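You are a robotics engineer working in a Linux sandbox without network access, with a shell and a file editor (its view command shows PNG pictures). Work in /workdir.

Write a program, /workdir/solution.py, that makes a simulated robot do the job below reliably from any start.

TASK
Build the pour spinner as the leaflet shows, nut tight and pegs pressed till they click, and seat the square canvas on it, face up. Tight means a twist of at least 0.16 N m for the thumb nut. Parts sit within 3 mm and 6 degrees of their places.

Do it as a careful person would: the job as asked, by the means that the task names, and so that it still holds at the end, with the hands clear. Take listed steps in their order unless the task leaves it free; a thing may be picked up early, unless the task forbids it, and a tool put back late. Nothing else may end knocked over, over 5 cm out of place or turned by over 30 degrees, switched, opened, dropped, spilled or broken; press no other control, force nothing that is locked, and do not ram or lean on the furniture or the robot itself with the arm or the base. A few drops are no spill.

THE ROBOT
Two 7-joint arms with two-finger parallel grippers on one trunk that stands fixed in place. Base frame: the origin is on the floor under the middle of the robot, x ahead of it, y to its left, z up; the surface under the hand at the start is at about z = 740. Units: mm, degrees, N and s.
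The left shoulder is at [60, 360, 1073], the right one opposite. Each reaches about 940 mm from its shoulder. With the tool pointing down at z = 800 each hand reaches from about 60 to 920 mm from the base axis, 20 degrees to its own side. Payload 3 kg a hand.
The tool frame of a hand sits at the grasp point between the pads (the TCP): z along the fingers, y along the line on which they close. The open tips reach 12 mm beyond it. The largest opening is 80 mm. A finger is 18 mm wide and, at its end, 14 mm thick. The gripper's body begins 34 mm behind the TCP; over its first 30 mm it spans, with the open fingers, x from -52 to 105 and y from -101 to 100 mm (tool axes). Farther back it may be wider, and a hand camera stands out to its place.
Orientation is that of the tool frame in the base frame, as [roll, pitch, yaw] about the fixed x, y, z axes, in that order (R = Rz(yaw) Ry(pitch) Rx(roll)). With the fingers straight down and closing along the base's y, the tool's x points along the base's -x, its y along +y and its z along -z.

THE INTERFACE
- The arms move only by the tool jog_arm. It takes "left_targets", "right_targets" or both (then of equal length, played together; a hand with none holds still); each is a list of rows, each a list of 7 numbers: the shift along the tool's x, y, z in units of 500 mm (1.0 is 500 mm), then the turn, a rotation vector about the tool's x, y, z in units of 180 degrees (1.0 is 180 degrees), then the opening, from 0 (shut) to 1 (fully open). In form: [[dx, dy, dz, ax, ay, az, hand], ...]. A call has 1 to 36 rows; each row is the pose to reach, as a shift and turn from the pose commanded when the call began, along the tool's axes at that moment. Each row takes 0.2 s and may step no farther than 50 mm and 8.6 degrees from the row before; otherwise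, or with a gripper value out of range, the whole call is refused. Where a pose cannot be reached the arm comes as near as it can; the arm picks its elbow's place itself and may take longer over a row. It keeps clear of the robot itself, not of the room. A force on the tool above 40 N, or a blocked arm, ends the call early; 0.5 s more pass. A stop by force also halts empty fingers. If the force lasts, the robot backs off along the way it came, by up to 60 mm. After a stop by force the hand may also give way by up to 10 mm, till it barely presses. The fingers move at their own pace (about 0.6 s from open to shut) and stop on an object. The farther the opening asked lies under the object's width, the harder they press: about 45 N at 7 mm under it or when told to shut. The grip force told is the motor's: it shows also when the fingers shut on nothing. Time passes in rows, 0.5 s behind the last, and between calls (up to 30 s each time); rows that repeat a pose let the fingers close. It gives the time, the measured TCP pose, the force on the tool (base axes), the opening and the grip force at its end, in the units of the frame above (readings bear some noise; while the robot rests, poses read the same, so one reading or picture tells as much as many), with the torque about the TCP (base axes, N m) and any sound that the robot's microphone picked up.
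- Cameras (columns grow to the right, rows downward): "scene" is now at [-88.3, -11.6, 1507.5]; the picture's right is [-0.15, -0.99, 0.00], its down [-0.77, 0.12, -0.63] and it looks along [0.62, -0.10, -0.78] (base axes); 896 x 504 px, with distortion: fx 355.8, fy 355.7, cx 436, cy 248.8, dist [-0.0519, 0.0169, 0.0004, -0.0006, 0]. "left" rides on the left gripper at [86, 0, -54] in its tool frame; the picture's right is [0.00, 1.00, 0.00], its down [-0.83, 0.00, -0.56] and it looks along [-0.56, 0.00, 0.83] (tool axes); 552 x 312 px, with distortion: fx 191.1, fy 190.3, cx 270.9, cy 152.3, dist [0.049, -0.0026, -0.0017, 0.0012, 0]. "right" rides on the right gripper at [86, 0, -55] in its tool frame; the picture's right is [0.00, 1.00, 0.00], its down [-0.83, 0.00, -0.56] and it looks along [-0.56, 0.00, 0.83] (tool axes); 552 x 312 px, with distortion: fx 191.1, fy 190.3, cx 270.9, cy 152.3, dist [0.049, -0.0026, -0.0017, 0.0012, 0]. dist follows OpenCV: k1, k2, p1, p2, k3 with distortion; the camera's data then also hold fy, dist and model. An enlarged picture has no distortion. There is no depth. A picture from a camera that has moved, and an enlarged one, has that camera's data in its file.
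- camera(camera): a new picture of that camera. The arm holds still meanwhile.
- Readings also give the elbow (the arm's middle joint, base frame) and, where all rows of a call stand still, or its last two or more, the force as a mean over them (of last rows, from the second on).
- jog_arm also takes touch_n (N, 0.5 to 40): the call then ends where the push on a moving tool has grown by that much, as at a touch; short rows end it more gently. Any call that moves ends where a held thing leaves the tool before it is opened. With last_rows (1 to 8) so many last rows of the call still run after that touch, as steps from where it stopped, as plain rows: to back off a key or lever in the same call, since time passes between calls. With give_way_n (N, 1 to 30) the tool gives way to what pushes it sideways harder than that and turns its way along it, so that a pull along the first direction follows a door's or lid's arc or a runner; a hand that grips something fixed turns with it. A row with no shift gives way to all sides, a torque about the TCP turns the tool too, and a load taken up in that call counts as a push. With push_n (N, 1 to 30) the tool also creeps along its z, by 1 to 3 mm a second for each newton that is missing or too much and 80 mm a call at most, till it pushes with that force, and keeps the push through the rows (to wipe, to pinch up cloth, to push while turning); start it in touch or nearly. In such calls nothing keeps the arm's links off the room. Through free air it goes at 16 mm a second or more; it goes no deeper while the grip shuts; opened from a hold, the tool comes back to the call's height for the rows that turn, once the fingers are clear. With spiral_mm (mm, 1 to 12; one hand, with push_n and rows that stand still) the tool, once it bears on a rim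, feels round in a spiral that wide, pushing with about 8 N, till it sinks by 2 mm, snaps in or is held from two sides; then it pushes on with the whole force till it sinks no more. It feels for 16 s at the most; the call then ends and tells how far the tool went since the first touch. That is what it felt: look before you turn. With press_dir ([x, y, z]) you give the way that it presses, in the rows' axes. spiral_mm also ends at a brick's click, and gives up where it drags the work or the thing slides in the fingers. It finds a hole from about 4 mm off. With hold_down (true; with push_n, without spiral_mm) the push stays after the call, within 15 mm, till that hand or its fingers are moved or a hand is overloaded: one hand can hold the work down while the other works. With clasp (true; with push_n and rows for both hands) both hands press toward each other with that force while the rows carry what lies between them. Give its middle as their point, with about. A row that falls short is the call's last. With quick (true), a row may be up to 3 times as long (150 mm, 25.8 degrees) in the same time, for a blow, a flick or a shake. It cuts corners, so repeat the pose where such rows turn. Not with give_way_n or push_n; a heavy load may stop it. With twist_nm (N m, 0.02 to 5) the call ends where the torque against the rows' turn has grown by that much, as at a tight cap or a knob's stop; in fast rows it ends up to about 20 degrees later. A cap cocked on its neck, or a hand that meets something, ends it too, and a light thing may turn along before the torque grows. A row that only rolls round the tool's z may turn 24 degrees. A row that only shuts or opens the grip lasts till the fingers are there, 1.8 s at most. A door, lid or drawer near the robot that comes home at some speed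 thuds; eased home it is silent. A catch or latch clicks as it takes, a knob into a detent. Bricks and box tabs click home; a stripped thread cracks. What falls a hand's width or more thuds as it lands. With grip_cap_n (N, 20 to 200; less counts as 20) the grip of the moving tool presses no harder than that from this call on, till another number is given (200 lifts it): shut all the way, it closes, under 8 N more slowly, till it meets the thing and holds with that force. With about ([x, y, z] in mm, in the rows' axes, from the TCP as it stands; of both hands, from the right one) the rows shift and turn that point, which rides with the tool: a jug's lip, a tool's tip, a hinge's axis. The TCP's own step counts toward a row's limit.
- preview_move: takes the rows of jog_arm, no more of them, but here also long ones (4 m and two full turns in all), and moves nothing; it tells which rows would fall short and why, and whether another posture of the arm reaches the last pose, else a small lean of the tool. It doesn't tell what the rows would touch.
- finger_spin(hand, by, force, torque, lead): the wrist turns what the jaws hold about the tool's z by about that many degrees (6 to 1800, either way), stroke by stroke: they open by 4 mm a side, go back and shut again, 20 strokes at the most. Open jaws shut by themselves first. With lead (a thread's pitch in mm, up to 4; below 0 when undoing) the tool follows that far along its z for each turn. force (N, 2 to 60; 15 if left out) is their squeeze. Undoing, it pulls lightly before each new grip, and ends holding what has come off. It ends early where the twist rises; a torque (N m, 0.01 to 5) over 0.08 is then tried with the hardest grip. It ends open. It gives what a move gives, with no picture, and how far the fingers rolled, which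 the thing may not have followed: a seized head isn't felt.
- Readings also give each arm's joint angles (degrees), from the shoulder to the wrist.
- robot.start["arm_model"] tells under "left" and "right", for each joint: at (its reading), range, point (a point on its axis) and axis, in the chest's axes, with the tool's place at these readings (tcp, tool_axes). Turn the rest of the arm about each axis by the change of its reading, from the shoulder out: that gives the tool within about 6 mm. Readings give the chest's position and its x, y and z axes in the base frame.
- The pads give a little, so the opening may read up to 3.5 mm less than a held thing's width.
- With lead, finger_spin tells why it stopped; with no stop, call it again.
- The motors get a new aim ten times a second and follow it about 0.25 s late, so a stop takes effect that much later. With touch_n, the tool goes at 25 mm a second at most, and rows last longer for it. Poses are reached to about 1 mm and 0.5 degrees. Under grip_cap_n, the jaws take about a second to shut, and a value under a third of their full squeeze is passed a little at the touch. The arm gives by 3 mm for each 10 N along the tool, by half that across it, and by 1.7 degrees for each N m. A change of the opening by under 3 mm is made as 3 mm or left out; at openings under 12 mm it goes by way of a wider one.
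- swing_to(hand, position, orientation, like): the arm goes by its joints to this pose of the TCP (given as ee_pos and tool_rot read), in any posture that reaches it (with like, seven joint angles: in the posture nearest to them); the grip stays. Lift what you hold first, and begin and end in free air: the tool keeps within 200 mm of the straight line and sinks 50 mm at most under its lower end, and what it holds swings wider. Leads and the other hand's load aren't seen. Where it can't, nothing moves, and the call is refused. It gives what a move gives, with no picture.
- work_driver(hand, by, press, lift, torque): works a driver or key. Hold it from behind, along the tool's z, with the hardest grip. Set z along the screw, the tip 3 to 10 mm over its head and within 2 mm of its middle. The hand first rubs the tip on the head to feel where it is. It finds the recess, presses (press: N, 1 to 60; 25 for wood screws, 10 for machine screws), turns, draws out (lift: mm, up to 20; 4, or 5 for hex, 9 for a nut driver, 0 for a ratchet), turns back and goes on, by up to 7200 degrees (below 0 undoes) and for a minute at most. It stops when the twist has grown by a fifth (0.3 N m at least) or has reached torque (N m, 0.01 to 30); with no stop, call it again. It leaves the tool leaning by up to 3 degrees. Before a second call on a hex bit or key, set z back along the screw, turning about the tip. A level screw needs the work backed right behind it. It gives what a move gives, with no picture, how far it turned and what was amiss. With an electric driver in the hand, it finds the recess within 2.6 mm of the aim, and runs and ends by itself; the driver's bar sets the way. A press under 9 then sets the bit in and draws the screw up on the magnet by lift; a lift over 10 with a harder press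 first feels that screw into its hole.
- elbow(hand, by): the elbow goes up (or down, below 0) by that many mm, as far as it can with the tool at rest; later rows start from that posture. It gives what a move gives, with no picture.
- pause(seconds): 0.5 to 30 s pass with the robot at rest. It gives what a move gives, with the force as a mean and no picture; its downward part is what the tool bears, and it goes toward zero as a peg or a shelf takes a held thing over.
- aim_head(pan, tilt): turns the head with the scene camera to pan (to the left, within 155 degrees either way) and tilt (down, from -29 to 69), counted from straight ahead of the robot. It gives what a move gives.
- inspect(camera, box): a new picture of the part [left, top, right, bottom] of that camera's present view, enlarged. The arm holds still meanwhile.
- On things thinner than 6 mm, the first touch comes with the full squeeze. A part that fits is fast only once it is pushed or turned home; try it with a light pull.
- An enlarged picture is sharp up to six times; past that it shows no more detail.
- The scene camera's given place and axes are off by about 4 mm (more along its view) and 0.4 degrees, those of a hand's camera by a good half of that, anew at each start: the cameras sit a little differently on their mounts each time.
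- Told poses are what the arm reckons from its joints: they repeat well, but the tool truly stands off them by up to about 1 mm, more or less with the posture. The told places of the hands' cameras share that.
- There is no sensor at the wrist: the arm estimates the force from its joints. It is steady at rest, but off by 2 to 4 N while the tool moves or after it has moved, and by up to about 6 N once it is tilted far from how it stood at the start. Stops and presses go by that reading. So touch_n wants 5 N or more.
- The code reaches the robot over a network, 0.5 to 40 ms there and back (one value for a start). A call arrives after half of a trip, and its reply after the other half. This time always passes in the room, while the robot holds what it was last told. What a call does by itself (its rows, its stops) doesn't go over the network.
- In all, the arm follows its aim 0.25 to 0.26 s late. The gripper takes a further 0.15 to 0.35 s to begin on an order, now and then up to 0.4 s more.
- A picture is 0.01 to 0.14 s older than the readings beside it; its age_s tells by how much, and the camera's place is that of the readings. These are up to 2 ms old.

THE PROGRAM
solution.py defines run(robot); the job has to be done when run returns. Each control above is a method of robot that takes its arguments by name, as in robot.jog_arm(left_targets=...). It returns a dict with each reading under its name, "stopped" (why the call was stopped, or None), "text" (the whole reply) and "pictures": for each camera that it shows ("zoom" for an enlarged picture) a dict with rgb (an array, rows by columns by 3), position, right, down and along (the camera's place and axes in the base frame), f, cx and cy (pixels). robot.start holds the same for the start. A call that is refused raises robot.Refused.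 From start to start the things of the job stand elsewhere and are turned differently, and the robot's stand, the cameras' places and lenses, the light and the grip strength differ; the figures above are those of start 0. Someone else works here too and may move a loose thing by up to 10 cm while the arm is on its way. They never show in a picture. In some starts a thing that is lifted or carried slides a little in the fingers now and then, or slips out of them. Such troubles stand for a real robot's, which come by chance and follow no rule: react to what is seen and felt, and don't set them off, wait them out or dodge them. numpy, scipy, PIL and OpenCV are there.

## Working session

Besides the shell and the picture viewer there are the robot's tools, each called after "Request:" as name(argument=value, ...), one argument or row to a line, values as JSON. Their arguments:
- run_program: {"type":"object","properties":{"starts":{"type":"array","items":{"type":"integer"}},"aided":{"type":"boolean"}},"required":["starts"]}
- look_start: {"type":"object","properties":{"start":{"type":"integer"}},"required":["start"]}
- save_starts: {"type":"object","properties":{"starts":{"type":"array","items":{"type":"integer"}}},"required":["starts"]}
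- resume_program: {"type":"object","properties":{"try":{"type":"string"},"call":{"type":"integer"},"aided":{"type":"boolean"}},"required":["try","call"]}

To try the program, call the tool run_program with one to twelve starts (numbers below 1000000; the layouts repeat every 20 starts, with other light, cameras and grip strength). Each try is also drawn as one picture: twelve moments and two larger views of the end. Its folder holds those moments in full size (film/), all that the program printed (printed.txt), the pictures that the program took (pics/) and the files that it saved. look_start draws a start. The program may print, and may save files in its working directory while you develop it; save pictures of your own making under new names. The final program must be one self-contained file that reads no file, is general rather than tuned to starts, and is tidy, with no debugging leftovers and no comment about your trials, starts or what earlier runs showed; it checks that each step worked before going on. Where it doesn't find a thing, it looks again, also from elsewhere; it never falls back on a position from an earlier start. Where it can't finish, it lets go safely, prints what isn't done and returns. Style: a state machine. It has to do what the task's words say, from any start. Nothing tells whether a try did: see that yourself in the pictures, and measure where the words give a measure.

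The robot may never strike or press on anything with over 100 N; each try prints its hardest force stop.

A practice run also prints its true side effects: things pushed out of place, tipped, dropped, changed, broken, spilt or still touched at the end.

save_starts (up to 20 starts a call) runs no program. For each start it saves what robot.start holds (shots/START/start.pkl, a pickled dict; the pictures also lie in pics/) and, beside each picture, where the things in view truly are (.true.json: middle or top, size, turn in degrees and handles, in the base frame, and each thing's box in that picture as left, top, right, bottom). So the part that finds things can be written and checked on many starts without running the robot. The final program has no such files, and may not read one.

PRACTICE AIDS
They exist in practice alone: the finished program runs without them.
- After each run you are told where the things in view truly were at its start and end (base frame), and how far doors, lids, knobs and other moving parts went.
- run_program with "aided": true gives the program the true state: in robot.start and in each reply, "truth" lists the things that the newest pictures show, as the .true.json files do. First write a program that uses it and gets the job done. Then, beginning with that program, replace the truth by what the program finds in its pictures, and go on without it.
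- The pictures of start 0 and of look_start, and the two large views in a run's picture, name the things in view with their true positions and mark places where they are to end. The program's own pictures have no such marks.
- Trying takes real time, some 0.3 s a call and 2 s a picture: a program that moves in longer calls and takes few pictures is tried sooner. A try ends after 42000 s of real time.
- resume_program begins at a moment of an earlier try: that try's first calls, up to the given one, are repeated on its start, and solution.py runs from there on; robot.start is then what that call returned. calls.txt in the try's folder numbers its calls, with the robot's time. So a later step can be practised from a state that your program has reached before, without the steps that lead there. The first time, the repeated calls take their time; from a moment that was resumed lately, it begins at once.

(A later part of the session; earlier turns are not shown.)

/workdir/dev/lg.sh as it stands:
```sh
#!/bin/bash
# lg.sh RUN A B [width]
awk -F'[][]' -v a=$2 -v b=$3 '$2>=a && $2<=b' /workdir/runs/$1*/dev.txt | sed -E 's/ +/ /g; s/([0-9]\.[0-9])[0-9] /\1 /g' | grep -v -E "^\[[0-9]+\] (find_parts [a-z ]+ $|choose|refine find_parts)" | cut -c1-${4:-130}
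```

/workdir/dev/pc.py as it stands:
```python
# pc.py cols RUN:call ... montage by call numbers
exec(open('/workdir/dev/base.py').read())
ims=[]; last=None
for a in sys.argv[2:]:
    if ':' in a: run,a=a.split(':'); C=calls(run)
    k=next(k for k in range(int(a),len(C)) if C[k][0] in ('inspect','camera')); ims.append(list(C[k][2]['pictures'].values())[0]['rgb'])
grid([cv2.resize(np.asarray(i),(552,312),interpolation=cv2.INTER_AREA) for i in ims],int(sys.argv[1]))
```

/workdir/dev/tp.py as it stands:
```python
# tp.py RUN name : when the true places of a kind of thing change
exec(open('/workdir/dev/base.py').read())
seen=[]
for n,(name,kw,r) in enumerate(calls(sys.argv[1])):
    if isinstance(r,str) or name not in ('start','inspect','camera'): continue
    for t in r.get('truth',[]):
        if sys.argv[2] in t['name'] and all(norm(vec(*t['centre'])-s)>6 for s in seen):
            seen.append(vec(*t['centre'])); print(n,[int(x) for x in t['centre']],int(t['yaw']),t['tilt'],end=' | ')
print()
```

View /workdir/runs/025_start102/film.png

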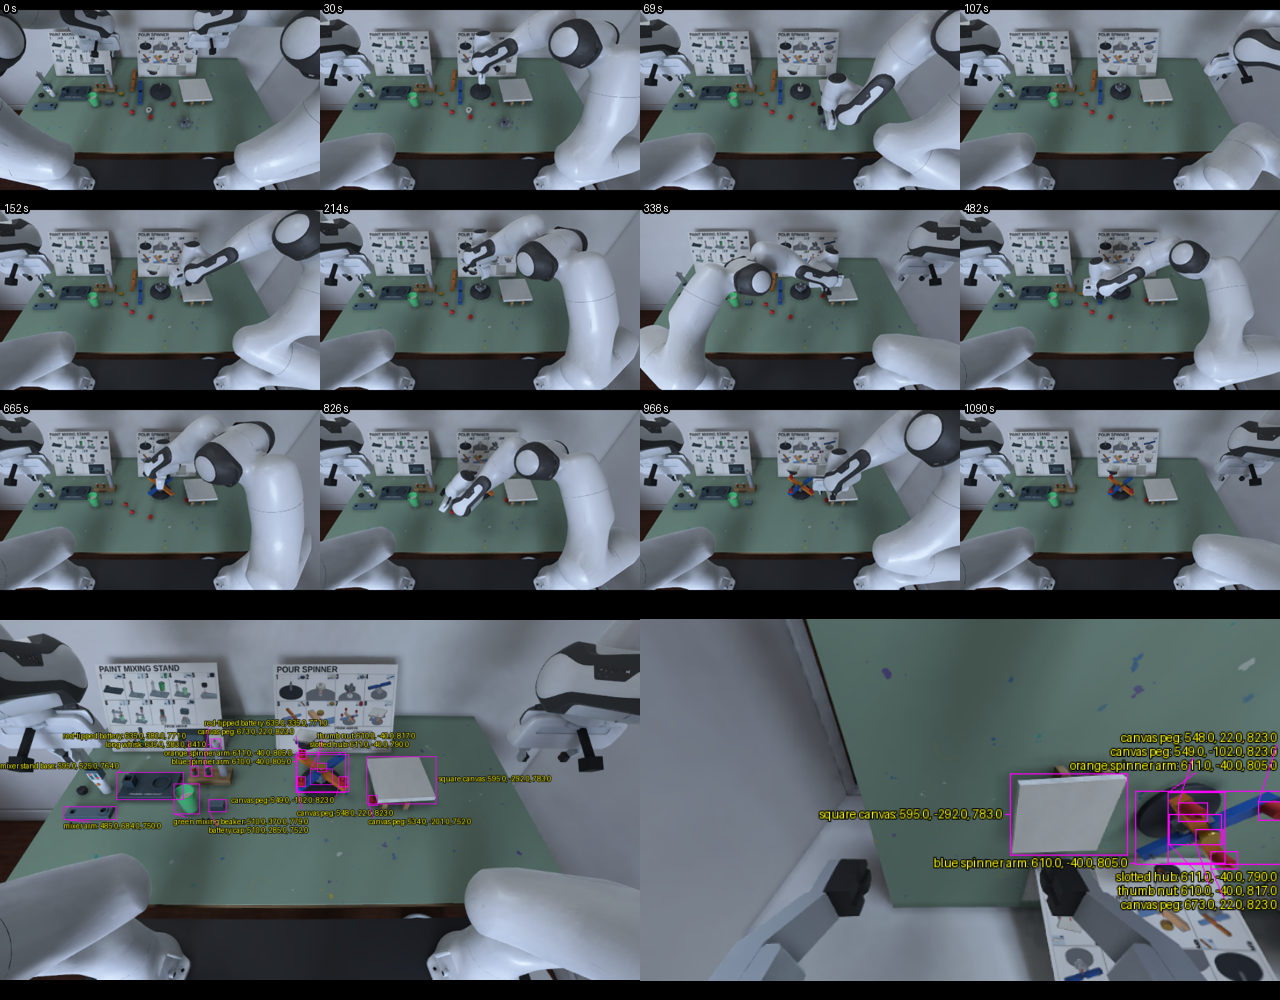

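```bash
cd /workdir && dev/lg.sh 025_start102 65 290 170 | grep -v "refine_any fit" | cut -c1-170; python3 dev/pc.py 3 025_start102:89 93 96 276 279 285; cat dev/base.py; cat src/25_kit.py
```

```text
[65] refine_any check hub s=0.8 [611.9 -40.8 776.99] rv[ 0.1 -0.3 -45.3]
[65] == next_step hub 
[65] == approach peg [ 489.3 -111.0 753.63] rv[ 37.3 84.3 -37.3]
[68] refine_any locate peg s=0.0 [ 497.5 -107.0 753.63] rv[ 35.3 84.9 -35.3]
[68] == search peg 
[74] find_parts blue arm 0.9 [605. 93. 755.] t0
[74] find_parts orange arm 0.7 [720. 149. 755.] t0
[74] find_parts nut 0.9 [586. 218. 749.] t0
[74] find_parts peg 0.9 [436. 128. 754.] t90 | 0.9 [494. 173. 754.] t90 | 0.9 [399. 24. 754.] t90
[88] find_parts blue arm 0.9 [605. 93. 755.] t0
[88] find_parts orange arm 0.7 [720. 149. 755.] t0
[88] find_parts nut 0.9 [586. 218. 749.] t0
[88] find_parts peg 0.9 [436. 128. 754.] t90 | 0.9 [494. 173. 754.] t90 | 0.9 [399. 24. 754.] t90
[88] find_parts peg 0.8 [ 569. -187. 754.] t90
[88] == next_step peg 
[88] == approach peg [ 557.9 -176.8 753.63] rv[ 32.7 85.6 -32.7]
[88] == examine peg 
[103] clumps []
[103] == search peg 
[109] find_parts blue arm 0.9 [605. 93. 755.] t0
[109] find_parts orange arm 0.7 [721. 149. 755.] t0
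[109] find_parts nut 0.9 [586. 217. 749.] t0
[109] find_parts peg 0.9 [399. 24. 754.] t90 | 0.9 [436. 128. 754.] t90 | 0.9 [494. 173. 754.] t90
[123] find_parts blue arm 0.9 [605. 93. 755.] t0
[123] find_parts orange arm 0.7 [721. 149. 755.] t0
[123] find_parts nut 0.9 [586. 217. 749.] t0
[123] find_parts peg 0.9 [399. 24. 754.] t90 | 0.9 [436. 128. 754.] t90 | 0.9 [494. 173. 754.] t90
[123] clumps [[562.0, -176.0, 756.0]]
[123] == examine peg 
[138] refine identify peg s=0.1 at [674.1 22.1 808.5] d=[ 0.2 0.5 -1.14] r=[-0.1 -0.2 -0. ]
[138] clumps []
[138] == examine peg 
[155] clumps []
[155] == examine peg 
[172] clumps []
[172] == examine peg 
[189] clumps []
[189] == examine peg 
[206] clumps [[567.0, -173.0, 760.0]]
[206] == next_step peg 
[206] == approach peg [ 573.6 -190.8 753.17] rv[-29.6 -86.3 -31.1]
[206] == make_room peg 
[206] stroke None
[206] stroke left cost 18.5 [ 585.2 -153.8 791.17] rv[ 5.5 -179.9 -0. ] to [ 587. -190. 791.]
[214] == review peg 
[219] refine_any find_flat base s=0.7 [610.4 -41.1 741.62] rv[-0. -0. 0.]
[220] refine_any measure_spinner base s=0.8 [611.1 -40.8 741.51] rv[-0. -0. 0.]
[221] refine_any measure_cross s=0.7 [612.0 -41.3 740.78] rv[-0.1 -0.3 0.1]
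[221] refine_any measure_cross s=0.7 [611.4 -41.2 741.62] rv[-0. -0.1 0.1]
[221] == search peg 
[225] find_parts blue arm 0.9 [605. 93. 755.] t0
[225] find_parts orange arm 0.7 [720. 149. 755.] t0
[225] find_parts nut 0.9 [586. 217. 749.] t0
[225] find_parts peg 0.9 [435. 128. 754.] t90 | 0.9 [494. 173. 754.] t90 | 0.9 [399. 24. 754.] t90
[239] find_parts blue arm 0.9 [605. 93. 755.] t0
[239] find_parts orange arm 0.7 [720. 149. 755.] t0
[239] find_parts nut 0.9 [586. 217. 749.] t0
[239] find_parts peg 0.9 [435. 128. 754.] t90 | 0.9 [494. 173. 754.] t90 | 0.9 [399. 24. 754.] t90
[239] clumps [[565.0, -186.0, 757.0]]
[239] == examine peg 
[254] clumps [[567.0, -174.0, 759.0]]
[254] == next_step peg 
[254] == approach peg [ 558.0 -178.2 753.16] rv[ 37.8 82.7 -22.7]
[254] == make_room peg 
[254] stroke left cost 13.0 [ 605.8 -187.3 759.87] rv[127.3 127.3 0. ] to [ 552. -187. 760.]
[262] == review peg 
[267] refine_any find_flat base s=0.8 [610.7 -41.2 741.62] rv[-0. -0. 0.]
[268] refine_any measure_spinner base s=0.8 [611.4 -40.9 741.53] rv[-0. -0. 0.]
[269] refine_any measure_cross s=0.7 [612.3 -41.3 740.81] rv[-0. -0.3 -0. ]
[269] refine_any measure_cross s=0.7 [611.7 -41.2 741.62] rv[-0. -0.1 -0. ]
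[269] == search peg 
[273] find_parts blue arm 0.9 [605. 93. 755.] t0
[273] find_parts orange arm 0.7 [721. 149. 755.] t0
[273] find_parts nut 0.9 [586. 217. 749.] t0
[273] find_parts peg 0.9 [494. 173. 754.] t90 | 0.9 [435. 128. 754.] t90 | 0.9 [ 532. -203. 754.] t90 | 0.9 [399. 24. 754.] t90
[273] == next_step peg 
[273] == approach peg [ 517.9 -204.8 753.63] rv[-4.5 89.9 4.5]
[273] == examine peg 
[288] find_parts peg 0.8 [ 534. -202. 754.] t90
[288] refine identify peg s=0.9 at [ 519.9 -203.8 752.9] d=[ 0.2 -0.4 -0.73] r=[-0. 0.2 0. ]
[288] find_parts peg 0.6 [ 525. -203. 754.] t90
[288] refine identify peg s=0.7 at [ 539.7 -201.6 752.8] d=[ 0.4 0.1 -0.83] r=[-0. 0. 0.2]
[288] find_parts peg 0.9 [ 535. -202. 754.] t90
[288] refine identify peg s=0.9 at [ 519.9 -203.8 752.9] d=[-0.6 -0.1 -0.74] r=[-0. 0.2 -0.1]
[288] clumps [[531.0, -200.0, 755.0]]
[288] == next_step peg 
[288] == approach peg [ 519.8 -203.8 752.87] rv[-58.4 73.8 -49.5]
[288] == make_room peg 
[288] stroke None
[288] == next_step peg 
[288] == approach blue arm [605.2 93.2 741.63] rv[ 0. -0. 3.]
import glob, pickle, json, sys, time
for _f in sorted(glob.glob('/workdir/src/*.py')): exec(compile(open(_f).read(),_f,'exec'))
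np.set_printoptions(precision=2,suppress=True,linewidth=170)
def truth(s):
    seen={}
    for f in glob.glob(f'/workdir/shots/{s%20}/pics/*.true.json'):
        for t in json.load(open(f))['things']: seen[(t['name'],tuple(t['centre']))]=t
    return list(seen.values())
def grid(ims,cols,f='/workdir/pics/m.png'):
    h=max(i.shape[0] for i in ims); w=max(i.shape[1] for i in ims)
    ims=[cv2.copyMakeBorder(np.ascontiguousarray(i if i.ndim==3 else np.dstack([i]*3)).astype(np.uint8),0,h-i.shape[0],0,w-i.shape[1],0) for i in ims]
    while len(ims)%cols: ims.append(ims[0]*0)
    cv2.imwrite(f,np.vstack([np.hstack(ims[i:i+cols]) for i in range(0,len(ims),cols)])[...,::-1])
def calls(run):
    out=[]
    with open(glob.glob(f'/workdir/runs/{run}*/calls.pkl')[0],'rb') as f:
        while True:
            try: out.append(pickle.load(f))
            except EOFError: return out
def fmt(P): return 'None' if P is None else f'{P.p.round(2)} rv{turn_of(P.R).round(1)}'
class _R: pass
def hand_views(run,mount,side='right',start=None):
    C=calls(run); r=_R(); r.start=start or C[0][2]; A=Arm(r,side); A.mount=Pose(mount,A.mount.R); out={}
    for n,(name,kw,rep) in enumerate(C):
        if isinstance(rep,str) or n==0: continue
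        if side+'_ee_pos' in rep: A.read(rep)
        if kw.get('camera')==side:
            v=A.view_of(list(rep['pictures'].values())[0]); v.tool=A.pose; v.w=A.width; out[n]=v
    return out
def draw(v,*items,z=1.5):
    im=cv2.resize(v.rgb,None,fx=z,fy=z,interpolation=cv2.INTER_CUBIC)
    for (sh,P),c in zip(items,[(0,255,0),(255,0,255),(255,255,0),(0,255,255)]*4):
        pts=P(sh.outline(P.inv()(v.pose.p))[0]); pts=pts[~v.cover.hides(pts,v.pose.p,-.8)]
        for u in (v.project(pts)+.5)*z-.5:
            if 0<=u[0]<im.shape[1]-1 and 0<=u[1]<im.shape[0]-1: im[int(round(u[1])),int(round(u[0]))]=c
    return im
def hmap(H,z=1): return cv2.resize(cv2.applyColorMap((np.sqrt(np.clip(H/270,0,1))*255).astype(np.uint8)[::-1,::-1].copy(),cv2.COLORMAP_TURBO)[...,::-1],None,fx=z,fy=z,interpolation=0)
def ck(run,n,state=None):
    import zlib
    src=open('/workdir/dev/hooks2.py').read(); exec(src[src.index('def _unflat'):src.index('def _save')],globals())
    with open(glob.glob(f'/workdir/runs/{run}*/ck.pkl')[0],'rb') as f:
        while True:
            c=pickle.load(f)
            if c[0]==n and state in (None,c[1]): return _unflat(pickle.loads(zlib.decompress(c[2])),{})
def cks(run):
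    import zlib
    src=open('/workdir/dev/hooks2.py').read(); exec(src[src.index('def _unflat'):src.index('def _save')],globals())
    with open(glob.glob(f'/workdir/runs/{run}*/ck.pkl')[0],'rb') as f:
        while True:
            try: c=pickle.load(f)
            except EOFError: return
            yield c[0],c[1],(lambda c=c:_unflat(pickle.loads(zlib.decompress(c[2])),{}))
def runs(*pats): return [d.split('/')[-1] for p in pats for d in sorted(glob.glob(f'/workdir/runs/{p}*'))]
# ------------------------------------------------------------------ the kit (mm)

DISC_RIM, SPINDLE_FOOT, SPINDLE_SHOULDER, SPINDLE_TOP = 12.0, 24.0, 68.4, 81.0
THREAD_PITCH, THREAD_DEGREES = 1.25, 2100.0
STUD_REACH, STUD_HEIGHT, PEG_BODY = 88.5, 10.0, 20.0
REST_TOP, REST_HALF_WIDTH, CANVAS_HALF, CANVAS_THICKNESS = 35.0, 43.0, 90.0, 16.0
LEAFLET_HALF_WIDTH, LEAFLET_LEAN = 210.0, 30.0

ARMS = ("blue arm", "orange arm")

# The height of each part's underside over the bench once it is fitted, and the width by which it is gripped.
SEATS = {"ring": 24.0, "hub": 36.0, "blue arm": 52.0, "orange arm": 52.0, "nut": 70.0, "peg": 68.0, "canvas": 88.0}
WIDTHS = {"ring": 36.0, "hub": 50.0, "blue arm": 24.0, "orange arm": 24.0, "nut": 29.5, "peg": 24.0, "canvas": 16.0}


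def base_shape():
    shape = Shape(1.5).round((70, 70), (0, DISC_RIM))
    radii, heights = np.linspace(70, 6, 5), np.linspace(DISC_RIM, SPINDLE_FOOT, 5)
    for k in range(4):
        shape.round(radii[k:k + 2], heights[k:k + 2], edges="")
    shape.spacing = 0.6
    shape.round((6, 6), (SPINDLE_FOOT, SPINDLE_SHOULDER), edges="top side")
    shape.round((4, 4), (SPINDLE_SHOULDER, 79.2), edges="top side")
    return shape.round((4, 3), (79.2, SPINDLE_TOP), edges="top")


def hub_shape():
    shape = Shape(1).block((-25, 25), (-25, 25), (0, 15.8)).circle(6.7, 15.8).circle(6.7, 0)
    for x, y in ((1, 1), (1, -1), (-1, 1), (-1, -1)):
        xs, ys = (12.5 * x, 25 * x), (12.5 * y, 25 * y)
        shape.block(xs, ys, (15, 26), edges="top side").block(xs, ys, (26, 29), 2, "top side")
    return shape


def arm_shape(bridge):
    shape = Shape(1.5).block((-12.4, 12.4), (-12, 12), bridge)
    for side in (-1, 1):
        shape.block((12.4 * side, 104 * side), (-12, 12), (0, 15.8))
    shape.spacing = 0.8
    for x in (-STUD_REACH, STUD_REACH):
        shape.round((4, 4), (15.8, 24.5), x, "top side").round((4, 2.5), (24.5, 26), x, "top")
    return shape.circle(6.6, bridge[0]).circle(6.6, bridge[1])


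def peg_shape():
    shape = Shape(0.8).round((12, 12), (0, PEG_BODY)).circle(4.4, 0)
    shape.round((5, 5), (PEG_BODY, 24.2), edges="side foot")
    return shape.round((5, 2), (24.2, 29), edges="side top")


def rest_shape():
    shape = Shape(3)
    for side in (-1, 1):
        shape.block((-95, 95), (27 * side, REST_HALF_WIDTH * side), (0, REST_TOP))
    return shape.block((-13, 13), (-27, 27), (0, 16))


def leaflet_shape():
    """The leaning board, from the middle of its foot."""
    board = Shape(6).block((0, 6), (-LEAFLET_HALF_WIDTH, LEAFLET_HALF_WIDTH), (0, 300))
    return Shape().add(board, Pose(UP * 4, turn((0, LEAFLET_LEAN, 0))))


def pads_shape(opening):
    """The edges of the finger pads that the hand's own camera sees, in the tool frame."""
    shape = Shape(0.5)
    for side in (-1, 1):
        face, root, back = (side * (opening / 2 + depth) for depth in (1.0, 8.4, 9.5))
        shape.line((8.75, back, -5), (8.75, back, 8)).line((8, root, -6), (-8, root, -6))
        shape.line((-8.75, face, -6), (-8.75, root, -6)).line((8.75, face, 9.2), (8.75, root, 9.2))
    return shape


SHAPES = {
    "base": base_shape(),
    "ring": Shape(0.8).round((18, 18), (0, 12)).circle(6.5, 12).circle(6.5, 0),
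    "hub": hub_shape(),
    "blue arm": arm_shape((0, 7.7)),
    "orange arm": arm_shape((8.2, 15.8)),
    "nut": Shape(0.8).round((14.3, 14.3), (3.1, 14)).round((10.8, 10.8), (0, 3.1), edges="foot").circle(4.3, 0),
    "peg": peg_shape(),
    "canvas": Shape(3).block((-CANVAS_HALF, CANVAS_HALF), (-CANVAS_HALF, CANVAS_HALF), (0, CANVAS_THICKNESS)),
    "rest": rest_shape(),
    "leaflet": leaflet_shape(),
}


def finger_boxes(opening):
    """The two fingers as boxes (x, y and z ranges) in the tool frame."""
    boxes = []
    for side in (-1, 1):
        for width, inner, outer, zs in ((9, 0, 14, (-6, 12)), (10, 8, 20, (-14, -6)), (11, 12, 26, (-34, -14))):
            boxes.append(((-width, width), sorted((side * (opening / 2 + inner), side * (opening / 2 + outer))), zs))
    return boxes


HAND_BOXES = [
    ((-20, 20), (-94, 94), (-40, -34)), ((-24, 24), (-100, 100), (-125, -40)),
    ((-52, -28), (-17, 17), (-80, -45)), ((78, 98), (-15, 15), (-82, -51)),
    ((30, 110), (-15, 15), (-96, -62)), ((-46, 46), (-46, 46), (-290, -90)),
]


def box_skin(box, spacing):
    axes = [np.linspace(low, high, math.ceil((high - low) / spacing) + 1) for low, high in box]
    grid = np.stack(np.meshgrid(*axes), -1).reshape(-1, 3)
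    return grid[((grid == grid.min(0)) | (grid == grid.max(0))).any(1)]


@lru_cache
def hand_cloud(opening):
    """Points on the skin of the hand, in the tool frame."""
    return np.vstack([box_skin(box, 4) for box in finger_boxes(opening)] + [box_skin(box, 9) for box in HAND_BOXES])
```

View /workdir/pics/m.png

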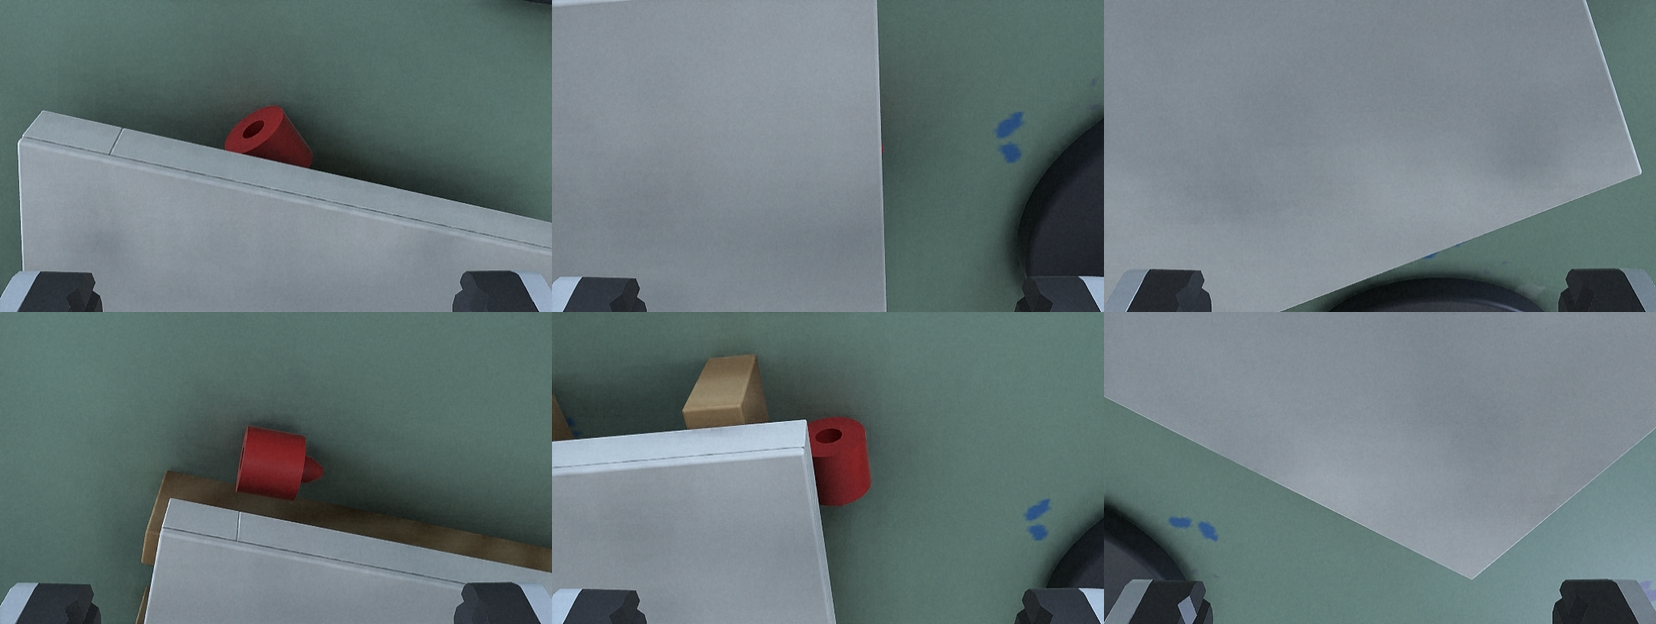

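```bash
cd /workdir; dev/lg.sh 025_start84 350 600 170 | grep -v -E "refine_any fit|clumps|find_flat" | cut -c1-150 | head -70; python3 dev/tp.py 025_start84 "square canvas"; python3 dev/tp.py 025_start84 "canvas rest"; for s in 82 83 85 86 87 88 89 100 101 103; do echo "-- $s"; python3 dev/tp.py 025_start$s "square canvas" | cut -c1-330; grep TROUBLE runs/025_start$s/dev.txt | cut -c1-60 | tr '\n' ' '; done
```

```text
[353] refine_any lay_canvas canvas s=0.7 [661.2 -83.7 864.29] rv[-9.1 8.4 89.2]
[356] INJECTED canvas [ 652.7 -169.2 879.2]
[356] TROUBLE the part slipped out of the fingers
[356] == recover canvas 
[360] == review canvas 
[360] == search canvas 
[378] == examine canvas 
[393] refine identify canvas s=0.6 at [661.2 -89.6 833.4] d=[0.4 0.1 4.49] r=[-1.8 -0.4 0.2]
[393] refine identify canvas s=0.2 at [662.1 -89. 829.1] d=[1.3 0.7 0.16] r=[-0.5 -0.7 -2.2]
[393] refine identify canvas s=0.1 at [660.7 -89.7 830.5] d=[-0.0 0.0 1.53] r=[-0.3 -0.6 -1.3]
[393] refine identify canvas s=0.1 at [660.3 -89.3 830.4] d=[-0.4 0.4 1.51] r=[-0.1 0.2 -0.6]
[393] refine identify canvas s=0.1 at [660.6 -89.1 830.1] d=[-0.1 0.6 1.16] r=[ 0.1 1.1 -0.3]
[393] refine identify canvas s=0.1 at [659.4 -89. 830.4] d=[-1.3 0.7 1.47] r=[-0.1 0.1 0.3]
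[393] refine identify canvas s=0.1 at [660.9 -90.5 830.8] d=[ 0.1 -0.7 1.84] r=[ 0.3 -0.3 0.2]
[393] refine identify canvas s=0.1 at [660. -89.3 828. ] d=[-0.7 0.3 -0.91] r=[ 0.7 -0.2 0.2]
[393] refine identify canvas s=0.2 at [661.6 -90. 829.4] d=[ 0.8 -0.2 0.49] r=[ 0.1 -0.1 1.6]
[393] refine identify canvas s=0.6 at [661.2 -89.6 833.4] d=[0.4 0.1 4.49] r=[-1.8 -0.4 0.2]
[393] refine identify canvas s=0.2 at [662.1 -89. 829.1] d=[1.3 0.7 0.16] r=[-0.5 -0.7 -2.2]
[393] refine identify canvas s=0.1 at [660.7 -89.7 830.5] d=[-0.0 0.0 1.53] r=[-0.3 -0.6 -1.3]
[393] refine identify canvas s=0.1 at [660.3 -89.3 830.4] d=[-0.4 0.4 1.51] r=[-0.1 0.2 -0.6]
[393] refine identify canvas s=0.1 at [660.6 -89.1 830.1] d=[-0.1 0.6 1.16] r=[ 0.1 1.1 -0.3]
[393] refine identify canvas s=0.1 at [659.4 -89. 830.4] d=[-1.3 0.7 1.47] r=[-0.1 0.1 0.3]
[393] refine identify canvas s=0.1 at [660.9 -90.5 830.8] d=[ 0.1 -0.7 1.84] r=[ 0.3 -0.3 0.2]
[393] refine identify canvas s=0.1 at [660. -89.3 828. ] d=[-0.7 0.3 -0.91] r=[ 0.7 -0.2 0.2]
[393] refine identify canvas s=0.2 at [661.6 -90. 829.4] d=[ 0.8 -0.2 0.49] r=[ 0.1 -0.1 1.6]
[393] cpu 58.8
[393] == check_canvas canvas 
[397] refine_any measure_canvas canvas s=0.9 [660.8 -86.6 833.73] rv[ 0.9 -5.1 -179.4]
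[397] == take_canvas canvas 
[397] plan_scoop slant 0 cost 0.7 yaw 90 along 9.0 [ 652. -194. 875.] dip 6.3 [ 652. -161. 874.] dip 6.3 [ 652. -162. 865.] dip 9.8
[404] == set_down canvas 
[404] plan_scoop slant 0 cost 0.4 yaw 85 along 9.0 [ 670. -388. 801.] dip 36.5 [ 673. -355. 801.] dip 36.5 [ 672. -367. 825.] dip 20.0
[408] refine_any lay_canvas canvas s=0.7 [ 687.7 -296.7 813.63] rv[-14.9 15.5 84.4]
[414] == next_step canvas 
[414] == take_canvas canvas 
[418] refine_any measure_spinner base s=0.5 [661.1 -89.5 740.89] rv[-0. -0. -0.]
[419] refine_any measure_cross s=0.8 [660.9 -89.8 741.43] rv[-0.3 -0.5 -0.1]
[419] refine_any measure_cross s=0.8 [660.8 -89.6 740.96] rv[-0.1 -0.3 -0.1]
[422] refine_any measure_canvas canvas s=1.0 [ 686.6 -291.8 775.89] rv[-0. -0. 85.3]
[422] plan_scoop slant 0 cost 0.4 yaw 85 along 9.0 [ 670. -380. 800.] dip 36.5 [ 673. -347. 800.] dip 36.5 [ 672. -360. 824.] dip 20.5
[425] refine_any calibrate_head s=0.7 [660.6 -90.4 740.9 ] rv[-0. -0. -0.]
[430] == seat_canvas canvas 
[430] plan_scoop slant 0 cost 0.0 yaw 90 along 9.0 [ 652. -189. 861.] dip 18.5 [ 652. -156. 861.] dip 18.5 [ 652. -164. 866.] dip 11.0
[433] INJECTED canvas [ 669.9 -340.7 915.8]
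[433] TROUBLE the part slipped out of the fingers
[433] == recover canvas 
[437] == review canvas 
[437] == search canvas 
[455] == examine canvas 
[470] refine_any measure_cross s=0.7 [660.0 -89.7 740.11] rv[-0.2 0.1 -0.1]
[470] refine_any measure_cross s=0.7 [660.2 -89.7 740.78] rv[-0.1 0. -0.1]
[470] cpu 43.3
[470] == next_step canvas 
[470] == take_canvas canvas 
[475] refine_any measure_spinner base s=0.5 [661.0 -89.3 740.91] rv[-0. -0. 0.]
[476] refine_any measure_cross s=0.8 [661.0 -89.7 741.44] rv[-0.3 -0.5 -0. ]
[476] refine_any measure_cross s=0.8 [660.9 -89.5 740.96] rv[-0.1 -0.3 0.1]
[479] refine_any measure_canvas canvas s=1.0 [ 696.2 -266.0 775.41] rv[ 0.1 -0.2 -92.2]
[479] plan_scoop None
[479] == make_room canvas 
[479] stroke right cost 21.6 [761.6 -56.7 794.38] rv[ 19.6 -172.4 -36.6] to [750. -94. 794.]
[483] == review canvas 
[483] == search canvas 
[501] == examine canvas 
[516] refine_any measure_cross s=0.7 [659.9 -89.6 739.87] rv[-0.2 0.2 -0. ]
[516] refine_any measure_cross s=0.7 [660.1 -89.9 740.74] rv[-0.1 0.1 -0. ]
[516] cpu 49.9
[516] == next_step canvas 
[516] == take_canvas canvas 
[521] refine_any measure_spinner base s=0.5 [660.7 -89.5 740.86] rv[-0. -0. -0.]
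0 [686, -299, 783] -95 0 | 352 [661, -82, 872] -91 11 | 364 [660, -87, 841] -90 3 | 407 [687, -292, 820] -95 20 | 417 [686, -292, 783] -95 0 | 441 [696, -266, 783] -92 0 | 
0 [686, -299, 757] -95 0 | 
-- 82
0 [592, -260, 783] -87 0 | 390 [588, -203, 779] -88 20 | 476 [557, -183, 837] -77 38 | 487 [530, -191, 771] -72 9 | 528 [524, -193, 770] -73 9 | 566 [556, -225, 773] -72 13 | 607 [568, -222, 842] -75 1 | 617 [573, -267, 783] -76 0 | 679 [612, -27, 869] -93 10 | 689 [610, -40, 837] -93 0 | 
[228] TROUBLE the part slipped out of the fingers [382] TROUBLE the part slipped out of the fingers [424] TROUBLE the hand met something at the canvas [470] TROUBLE the right arm did not get through: out of reac [472] TROUBLE the right arm did not get through: out of reac [472] TROUBLE the right arm did not get through: out of reac [519] TROUBLE the hand met something at the canvas [609] TROUBLE the part slipped out of the fingers -- 83
0 [606, -396, 783] -69 0 | 427 [611, -131, 841] -91 4 | 467 [604, -391, 820] -70 20 | 493 [610, -135, 870] -90 9 | 503 [611, -140, 837] -91 0 | 
[295] TROUBLE the part slipped out of the fingers [418] TROUBLE the part slipped out of the fingers -- 85
0 [712, -378, 783] -120 0 | 362 [711, -132, 871] -91 10 | 374 [710, -134, 841] -91 4 | 411 [714, -372, 819] -120 20 | 421 [714, -372, 783] -121 0 | 447 [710, -141, 837] -91 0 | 
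[366] TROUBLE the part slipped out of the fingers -- 86
0 [590, -284, 783] -89 0 | 481 [586, -242, 783] -82 22 | 523 [580, -200, 772] -91 15 | 572 [577, -253, 783] -89 0 | 631 [549, -235, 774] -94 12 | 671 [592, -271, 817] 180 20 | 681 [590, -276, 783] -179 0 | 697 [610, -32, 870] 179 9 | 707 [610, -40, 837] 180 0 | 
[57] TROUBLE the part slipped out of the fingers [158] TROUBLE the part slipped out of the fingers [207] TROUBLE the part slipped out of the fingers [473] TROUBLE the part slipped out of the fingers [515] TROUBLE the hand met something at the canvas [564] TROUBLE the part slipped out of the fingers [617] TROUBLE the fingers did not close on the part [623] TROUBLE the right arm did not get through: out of reac -- 87
0 [625, -398, 783] -74 0 | 595 [614, -303, 772] -96 12 | 679 [624, -395, 819] -72 20 | 713 [453, -343, 768] -90 13 | 753 [620, -386, 816] -164 20 | 763 [623, -391, 783] -164 0 | 791 [611, -136, 863] 179 3 | 801 [611, -140, 837] 179 0 | 
[38] TROUBLE the part slipped out of the fingers [334] TROUBLE the part slipped out of the fingers [586] TROUBLE the part slipped out of the fingers [630] TROUBLE the fingers did not close on the part [705] TROUBLE the part slipped out of the fingers -- 88
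0 [602, -269, 783] -112 0 | 401 [612, -14, 839] -89 4 | 441 [604, -264, 819] -112 20 | 451 [604, -263, 783] -112 0 | 467 [611, -33, 871] -90 10 | 477 [610, -40, 837] -90 0 | 
[392] TROUBLE the part slipped out of the fingers -- 89
0 [624, -311, 783] -70 0 | 362 [539, -189, 782] -86 22 | 402 [620, -304, 819] -160 20 | 412 [621, -304, 783] -161 0 | 441 [612, -35, 862] 176 3 | 451 [611, -40, 837] 176 0 | 
[350] TROUBLE the part slipped out of the fingers [354] TROUBLE the right arm did not get through: out of reac -- 100
0 [630, -332, 783] -93 0 | 435 [610, -78, 841] -89 4 | 475 [629, -328, 820] -93 20 | 501 [611, -83, 870] -90 9 | 514 [610, -87, 841] -90 4 | 
[132] TROUBLE the part slipped out of the fingers [337] TROUBLE the part slipped out of the fingers [426] TROUBLE the part slipped out of the fingers [505] TROUBLE the part slipped out of the fingers -- 101
0 [647, -412, 783] -89 0 | 362 [610, -133, 862] -90 3 | 375 [610, -139, 837] -90 0 | 
[366] TROUBLE the part slipped out of the fingers -- 103
0 [606, -396, 783] -69 0 | 416 [611, -116, 840] -91 4 | 465 [594, -338, 778] -69 20 | 547 [607, -385, 818] -159 20 | 557 [605, -390, 783] -160 0 | 573 [610, -133, 870] 179 9 | 583 [610, -140, 837] 179 0 | 
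[170] TROUBLE the part slipped out of the fingers [408] TROUBLE the part slipped out of the fingers [456] TROUBLE the part slipped out of the fingers [499] TROUBLE the hand met something at the canvas 
```

```bash
cd /workdir && cat src/10_geom.py src/46_bulk.py; sed -n 1,140p src/45_fit.py
```

```text
# ------------------------------------------------------------------ geometry

UP = np.array([0.0, 0.0, 1.0])


def vec(*values):
    return np.array(values, float)


def unit(v):
    v = np.asarray(v, float)
    return v / np.maximum(np.linalg.norm(v, axis=-1, keepdims=True), 1e-12)


def norm(v):
    return float(np.linalg.norm(v))


def turn(rotvec):
    """Rotation matrix of a rotation vector in degrees."""
    return cv2.Rodrigues(np.radians(np.asarray(rotvec, float)))[0]


def turn_of(R):
    """Rotation vector, in degrees, of a rotation matrix."""
    return Rotation.from_matrix(R).as_rotvec(degrees=True)


def heading(degrees):
    return vec(math.cos(math.radians(degrees)), math.sin(math.radians(degrees)), 0)


def bearing(v):
    return math.degrees(math.atan2(v[1], v[0]))


def wrap(degrees, period=360.0):
    return (degrees + period / 2) % period - period / 2


def angle_between(a, b):
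    return math.degrees(math.acos(float(np.clip(unit(a) @ unit(b), -1, 1))))


def turn_onto(a, b):
    """The smallest rotation that takes direction a to direction b."""
    return turn(unit(np.cross(a, b)) * angle_between(a, b))


class Pose:
    """A rigid transform: position p and rotation matrix R."""

    def __init__(self, p=(0, 0, 0), R=None):
        self.p = np.array(p, float)
        self.R = np.eye(3) if R is None else R

    def __matmul__(self, other):
        return Pose(self.p + self.R @ other.p, self.R @ other.R)

    def __call__(self, points):
        return np.asarray(points, float) @ self.R.T + self.p

    def inv(self):
        return Pose(-self.R.T @ self.p, self.R.T)

    def shifted(self, by):
        return Pose(self.p + by, self.R)

    def raised(self, by):
        return self.shifted(UP * by)

    def at_height(self, z):
        return self.raised(z - self.p[2])

    def turned(self, R, about=None):
        about = self.p if about is None else about
        return Pose(about + R @ (self.p - about), R @ self.R)

    def toward(self, other, share):
        return Pose(self.p + (other.p - self.p) * share, turn(turn_of(other.R @ self.R.T) * share) @ self.R)

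    def gap(self, other):
        """Distance in mm and angle in degrees to another pose."""
        cosine = (np.sum(self.R * other.R) - 1) / 2
        return norm(other.p - self.p), math.degrees(math.acos(min(1.0, max(-1.0, cosine))))

    @property
    def yaw(self):
        return bearing(self.R[:, 0])

    @property
    def tilt(self):
        return angle_between(self.R[:, 2], UP)


def level(p, yaw=0.0):
    return Pose(p, turn(UP * yaw))


def fingers_down(yaw):
    """Tool axes with the fingers down and the hand camera looking toward the bearing yaw."""
    return turn(UP * yaw) @ np.diag([-1.0, 1.0, -1.0])


def hand_yaw(pose):
    return bearing(-turn_onto(pose.R[:, 2], -UP) @ pose.R[:, 0])


class Bulk:
    """Where, in a box of space, several pictures agree on a part's colour. It finds a part however it lies.

    A picture speaks against the cells through which it sees the bare bench, and says
    nothing where it looks at the shape lookalikes.
    """

    def __init__(self, views, kind, shade, lookalikes, low, high, cell):
        self.views, self.shape, self.low, self.cell = views, SHAPES[kind], low, cell
        self.weights = [3.0 * view.mask(kind, shade) - view.mask("bench") - 1 for view in views]
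        self.random = np.random.default_rng(0)
        self.grid = np.stack(np.meshgrid(*(np.arange(*ends, cell) for ends in zip(low, high)), indexing="ij"), -1)
        points = self.grid.reshape(-1, 3)
        votes = np.zeros(len(points))
        for view in views:
            eye, coloured = view.pose.p, view.shows(kind, points, shade)
            hits = points[coloured]
            coloured[coloured] = view.sees(hits) & ~lookalikes.hides(3 * hits - 2 * eye, eye, -3)
            votes += coloured - 2.0 * view.shows("bench", points)
        self.votes = votes.reshape(self.grid.shape[:3])

    def clumps(self, possible):
        """The middles of the clumps that could be the part, the likeliest first."""
        agreed = self.votes >= 2
        agreed[agreed] = possible(self.grid[agreed])
        labels, _ = ndimage.label(agreed)
        labels, points, weights = labels[agreed], self.grid[agreed], (self.votes[agreed] - 1) ** 2
        totals = np.bincount(labels, weights, minlength=1)
        return [np.average(points[labels == label], 0, weights[labels == label])
                for label in np.argsort(-totals) if totals[label] * self.cell ** 3 > 60 * self.shape.radius]

    def filling(self, middle, count=200):
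        """The pose near a point in which the part fills the bulk best."""
        random, shape = self.random, self.shape
        field = ndimage.gaussian_filter(self.votes.clip(-2, None), 1.0)
        points = random.choice(shape.cloud, 150) - shape.middle
        places, merits = np.tile(middle, (count, 1)), np.full(count, -math.inf)
        turns = Rotation.from_quat(random.normal(size=(count, 4))).as_matrix()
        for spread in np.geomspace(0.5, 0.02, 80):
            new_places = places + random.normal(size=(count, 3)) * spread * shape.radius / 2
            new_turns = Rotation.from_rotvec(random.normal(size=(count, 3)) * spread).as_matrix() @ turns
            cells = (points @ new_turns.transpose(0, 2, 1) + new_places[:, None] - self.low) / self.cell
            new_merits = ndimage.map_coordinates(field, np.moveaxis(cells, -1, 0), order=1, cval=-2).mean(1)
            better = new_merits > merits
            places[better], turns[better], merits[better] = new_places[better], new_turns[better], new_merits[better]
        best = merits.argmax()
        return Pose(places[best] - turns[best] @ shape.middle, turns[best])

    def coverings(self, start):
        """From each quarter turn of a pose: the pose whose outlines cover most of the colour and least else."""
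        def merit(pose):
            return sum(np.sum(window.silhouette(shape, pose) * weight) for window, weight in zip(windows, weights))

        random, shape, centre = self.random, self.shape, self.shape.cloud.mean(0)
        windows = [Window(view, view.project(start(centre)), 1.7 * shape.radius * view.scale(start(centre)))
                   for view in self.views]
        weights = list(map(Window.cut, windows, self.weights))
        for quarter_turn in Rotation.create_group("O").as_matrix():
            pose = start.turned(start.R @ quarter_turn @ start.R.T, start(centre))
            best = merit(pose)
            for spread in np.geomspace(1, 0.1, 150):
                shift, spin = spread * random.normal(size=(2, 3)) * (random.random((2, 3)) < 0.4)
                moved = pose.turned(turn(pose.R @ (20 * spin)), pose(centre)).shifted(3 * shift)
                if (gained := merit(moved)) > best:
                    pose, best = moved, gained
            yield pose

    def fit(self, middle):
        fit = refine_any(self.shape, self.coverings(self.filling(middle)), self.views, ANYWHERE)
        return refine_any(self.shape, around(fit.pose, 2 * self.cell), self.views, ANYWHERE)
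# ------------------------------------------------------------------ fitting shapes to pictures

Fit = namedtuple("Fit", "pose score edges", defaults=[1])

# How far a fit may stray from its guess: mm along and degrees about three axes.
ON_SUPPORT = (20, 20, 0.3, 0.01, 0.01, 20)
ROUND_ON_SUPPORT = (20, 20, 0.3, 0.01, 0.01, 0.01)
ANYWHERE = (20, 20, 20, 20, 20, 20)
UNTURNED = (20, 20, 20, 0.01, 0.01, 0.01)
ON_PIN = (3, 3, 5, 2, 2, 10)


def match_edges(shape, pose, view, reach):
    """Pairs the shape's visible edges with edges in the picture, within reach mm.

    Gives for each sample its place, the direction across the edge, the pixels
    per mm, the miss in pixels and whether an edge was found at all.
    """
    points, tangents = shape.outline(pose.inv()(view.pose.p))
    points, tangents = pose(points), tangents @ pose.R.T
    shown = view.sees(points)
    points, tangents = points[shown], tangents[shown]
    if not len(points):
        return points, points, np.zeros(0), np.zeros(0), np.zeros(0, bool)
    uv = view.project(points)
    along = unit(view.project(points + 0.05 * tangents) - uv)
    normal = along[:, ::-1] * (-1, 1)
    across = unit(np.cross(points - view.pose.p, tangents))
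    scale = np.sum((view.project(points + 0.05 * across) - uv) * normal, axis=1) / 0.05

    span = max(3, round(reach * float(np.median(np.abs(scale)))))
    steps = np.arange(-span - 2, span + 3)
    lines = uv[:, None] + steps[None, :, None] * normal[:, None]
    profile = sum(view.sample(view.smooth, lines + slide * along[:, None]) for slide in (-2, 0, 2)) / 3
    slope = np.linalg.norm(profile[:, 2:] - profile[:, :-2], axis=2) / 2
    before, here, after = slope[:, :-2], slope[:, 1:-1], slope[:, 2:]
    peak = (here >= before) & (here > after) & (here > view.grain)
    offset = steps[2:-2] + 0.5 * (before - after) / np.minimum(before - 2 * here + after, -1e-6)
    merit = peak * np.sqrt(here) * np.exp(-1.5 * (steps[2:-2] / span) ** 2)
    best = np.arange(len(points)), merit.argmax(1)
    return points, across, scale, offset[best], peak[best]


def refine(shape, guess, views, freedom, axes=np.eye(3), reach=3.0):
    """Moves a guessed pose till the shape's edges lie on those of the pictures.

    The score is the share of its visible edges that then do.
    """
    pose, strayed, stiffness = guess, np.zeros(6), 1 / vec(*freedom) ** 2
    for reach in [reach] + list(np.geomspace(reach, 0.4, 6)):
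        points, across, scale, miss, found = map(
            np.concatenate, zip(*(match_edges(shape, pose, view, reach) for view in views)))
        if found.sum() < 20:
            return Fit(guess, 0.0)
        pivot = pose(shape.middle)
        J = np.hstack([across @ axes, np.radians(np.cross(points - pivot, across) @ axes)]) * scale[:, None]
        J, miss, scale = J[found], miss[found], np.abs(scale[found])
        step = np.zeros(6)
        for _ in range(6):
            weight = 1 / (1 + ((miss - J @ step) / np.maximum(reach * scale / 3, 1)) ** 2) ** 2
            weight /= (3 + reach * scale) ** 2
            step = np.linalg.solve(J.T @ (J * weight[:, None]) + np.diag(stiffness),
                                   J.T @ (weight * miss) - stiffness * strayed)
        strayed += step
        pose = pose.turned(turn(axes @ step[3:]), pivot).shifted(axes @ step[:3])
    on_edge = np.abs(miss - J @ step) < np.maximum(0.35 * scale, 1.2)
    return Fit(pose, float(on_edge.sum() / len(found)), len(found))


def best_fit(fits):
    """Among fits that score alike, the one that accounts for more edges wins."""
    return max(fits, key=lambda fit: fit.score + 0.15 * math.log(fit.edges), default=Fit(None, 0.0))


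def refine_any(shape, guesses, views, freedom, enough=1.0, **options):
    """The best fit from several guesses. One that scores enough ends the search."""
    fits = []
    for guess in guesses:
        fits.append(refine(shape, guess, views, freedom, **options))
        if fits[-1].score > enough:
            break
    return best_fit(fits)


def around(pose, spread):
    return [pose.shifted((*by, 0)) for by in product((0, -spread, spread), repeat=2)]


def colour_hits(view, kind, pose):
    """For each point of a part that is in sight, whether it shows in the part's colour."""
    points = pose(SHAPES[kind].cloud)
    points = points[view.sees(points)]
    return np.any([view.shows(kind, points + view.pose.R @ (*by, 0)) for by in product((-1.5, 1.5), repeat=2)], axis=0)


def colour_share(view, kind, pose):
    hits = colour_hits(view, kind, pose)
    return float(hits.sum() / max(len(hits), 10))


def resting_turns(kind):
    """The ways in which a part can lie on a flat top."""
    flips = {
        "ring": [((0, 0, 0), 1), ((0, 90, 0), 180)],
        "nut": [((0, 0, 0), 1), ((0, 90, 0), 360), ((0, 180, 0), 1)],
        "peg": [((0, 0, 0), 1), ((0, 90, 0), 360), ((0, 138, 0), 360)],
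        "hub": [((0, 0, 0), 90), ((0, 90, 0), 360), ((0, 180, 0), 90)],
    }.get(kind, [((0, 0, 0), 180), ((90, 0, 0), 360), ((133, 0, 0), 360)])
    step = 4 if kind in ARMS else 10
    return [[turn(UP * yaw) @ turn(flip) for yaw in range(0, period, step)] for flip, period in flips]


def centroid(mask):
    return vec(columns.mean(), rows.mean()) if len(rows) else vec(*mask.shape) / 2


def guess_from_blob(view, kind, blob, support):
    """Resting poses whose outlines cover a blob best, as fits scored by their overlap."""
    shape, middle = SHAPES[kind], centroid(blob)
    window = Window(view, middle, 1.2 * np.linalg.norm(np.argwhere(blob)[:, ::-1] - middle, axis=1).max())
    seen = window.cut(blob)
    guesses = []
    for turns in resting_turns(kind):
        height = support - ((shape.corners - shape.middle) @ turns[0][2]).min()
        fits = []
        for R in turns:
            aim = middle
            for _ in range(2):
                pose = Pose(view.on_plane(aim, height) - R @ shape.middle, R)
                drawn = window.silhouette(shape, pose)
                aim = aim + (Window.SIZE / 2 - centroid(drawn)) / window.zoom
            fits.append(Fit(pose, np.sum(drawn & seen) / max(np.sum(drawn | seen), 1)))
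        guesses += [fit for k, fit in enumerate(fits)
                    if fit.score >= max(fits[k - 1].score, fits[(k + 1) % len(fits)].score)]
    return sorted(guesses, key=lambda fit: -fit.score)[:8]


def blobs(view, kind, support):
    """Outlines of the patches in a part's colour."""
```

```bash
cd /workdir && cat dev/ed.py; sed -n 1,116p src/20_shape.py | grep -n -A12 "def cloud\|def radius\|def corners" ; grep -n "PLAN_CELL" src/*.py | head -3; grep -n "Pose(-UP" src/*.py; cp -r src dev/src_025
```

```text
def sub(f,a,b):
    f='/workdir/src/'+f if '/' not in f else f
    s=open(f).read(); assert s.count(a)==1,(f,a,s.count(a)); open(f,'w').write(s.replace(a,b))
def between(f,a,b,new):
    f='/workdir/src/'+f if '/' not in f else f
    s=open(f).read(); i=s.index(a); j=s.index(b,i+1) if b else len(s); open(f,'w').write(s[:i]+new+s[j:])
94:    def corners(self):
95-        return np.vstack(self.hulls)
96-
97-    @cached_property
98-    def middle(self):
99-        return (self.points.min(0) + self.points.max(0)) / 2
100-
101-    @cached_property
102:    def radius(self):
103-        return float(np.linalg.norm(self.corners - self.middle, axis=1).max())
104-
105-    def contains(self, points, margin=0.0):
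106-        return np.any([(points @ planes[:, :3].T + planes[:, 3]).max(1) < margin for planes in self.solids], axis=0)
107-
108-    @cached_property
109:    def cloud(self):
110-        """Points that fill the shape, for keeping clear of it."""
111-        axes = [np.linspace(low + 0.2, high - 0.2, int((high - low) / 6) + 2)
112-                for low, high in zip(self.corners.min(0), self.corners.max(0))]
113-        grid = np.stack(np.meshgrid(*axes), -1).reshape(-1, 3)
114-        return np.vstack([grid[self.contains(grid)], self.points[::4]])
115-
116-
src/45_fit.py:170:PLAN_START, PLAN_END, PLAN_CELL, TALLEST = vec(200, -760), vec(1100, 560), 4.0, 270
src/45_fit.py:173:def plan_grid(z, cell=PLAN_CELL):
src/45_fit.py:184:    x, y = np.mgrid[-60:61, -60:61] * PLAN_CELL
src/70_job.py:348:            arm.feel(arm.aim @ Pose(-UP * 30), step=5, force=10)
src/70_job.py:396:        arm.feel(arm.aim @ Pose(-UP * (35 if at_canvas else 2)), step=5, force=12)
```

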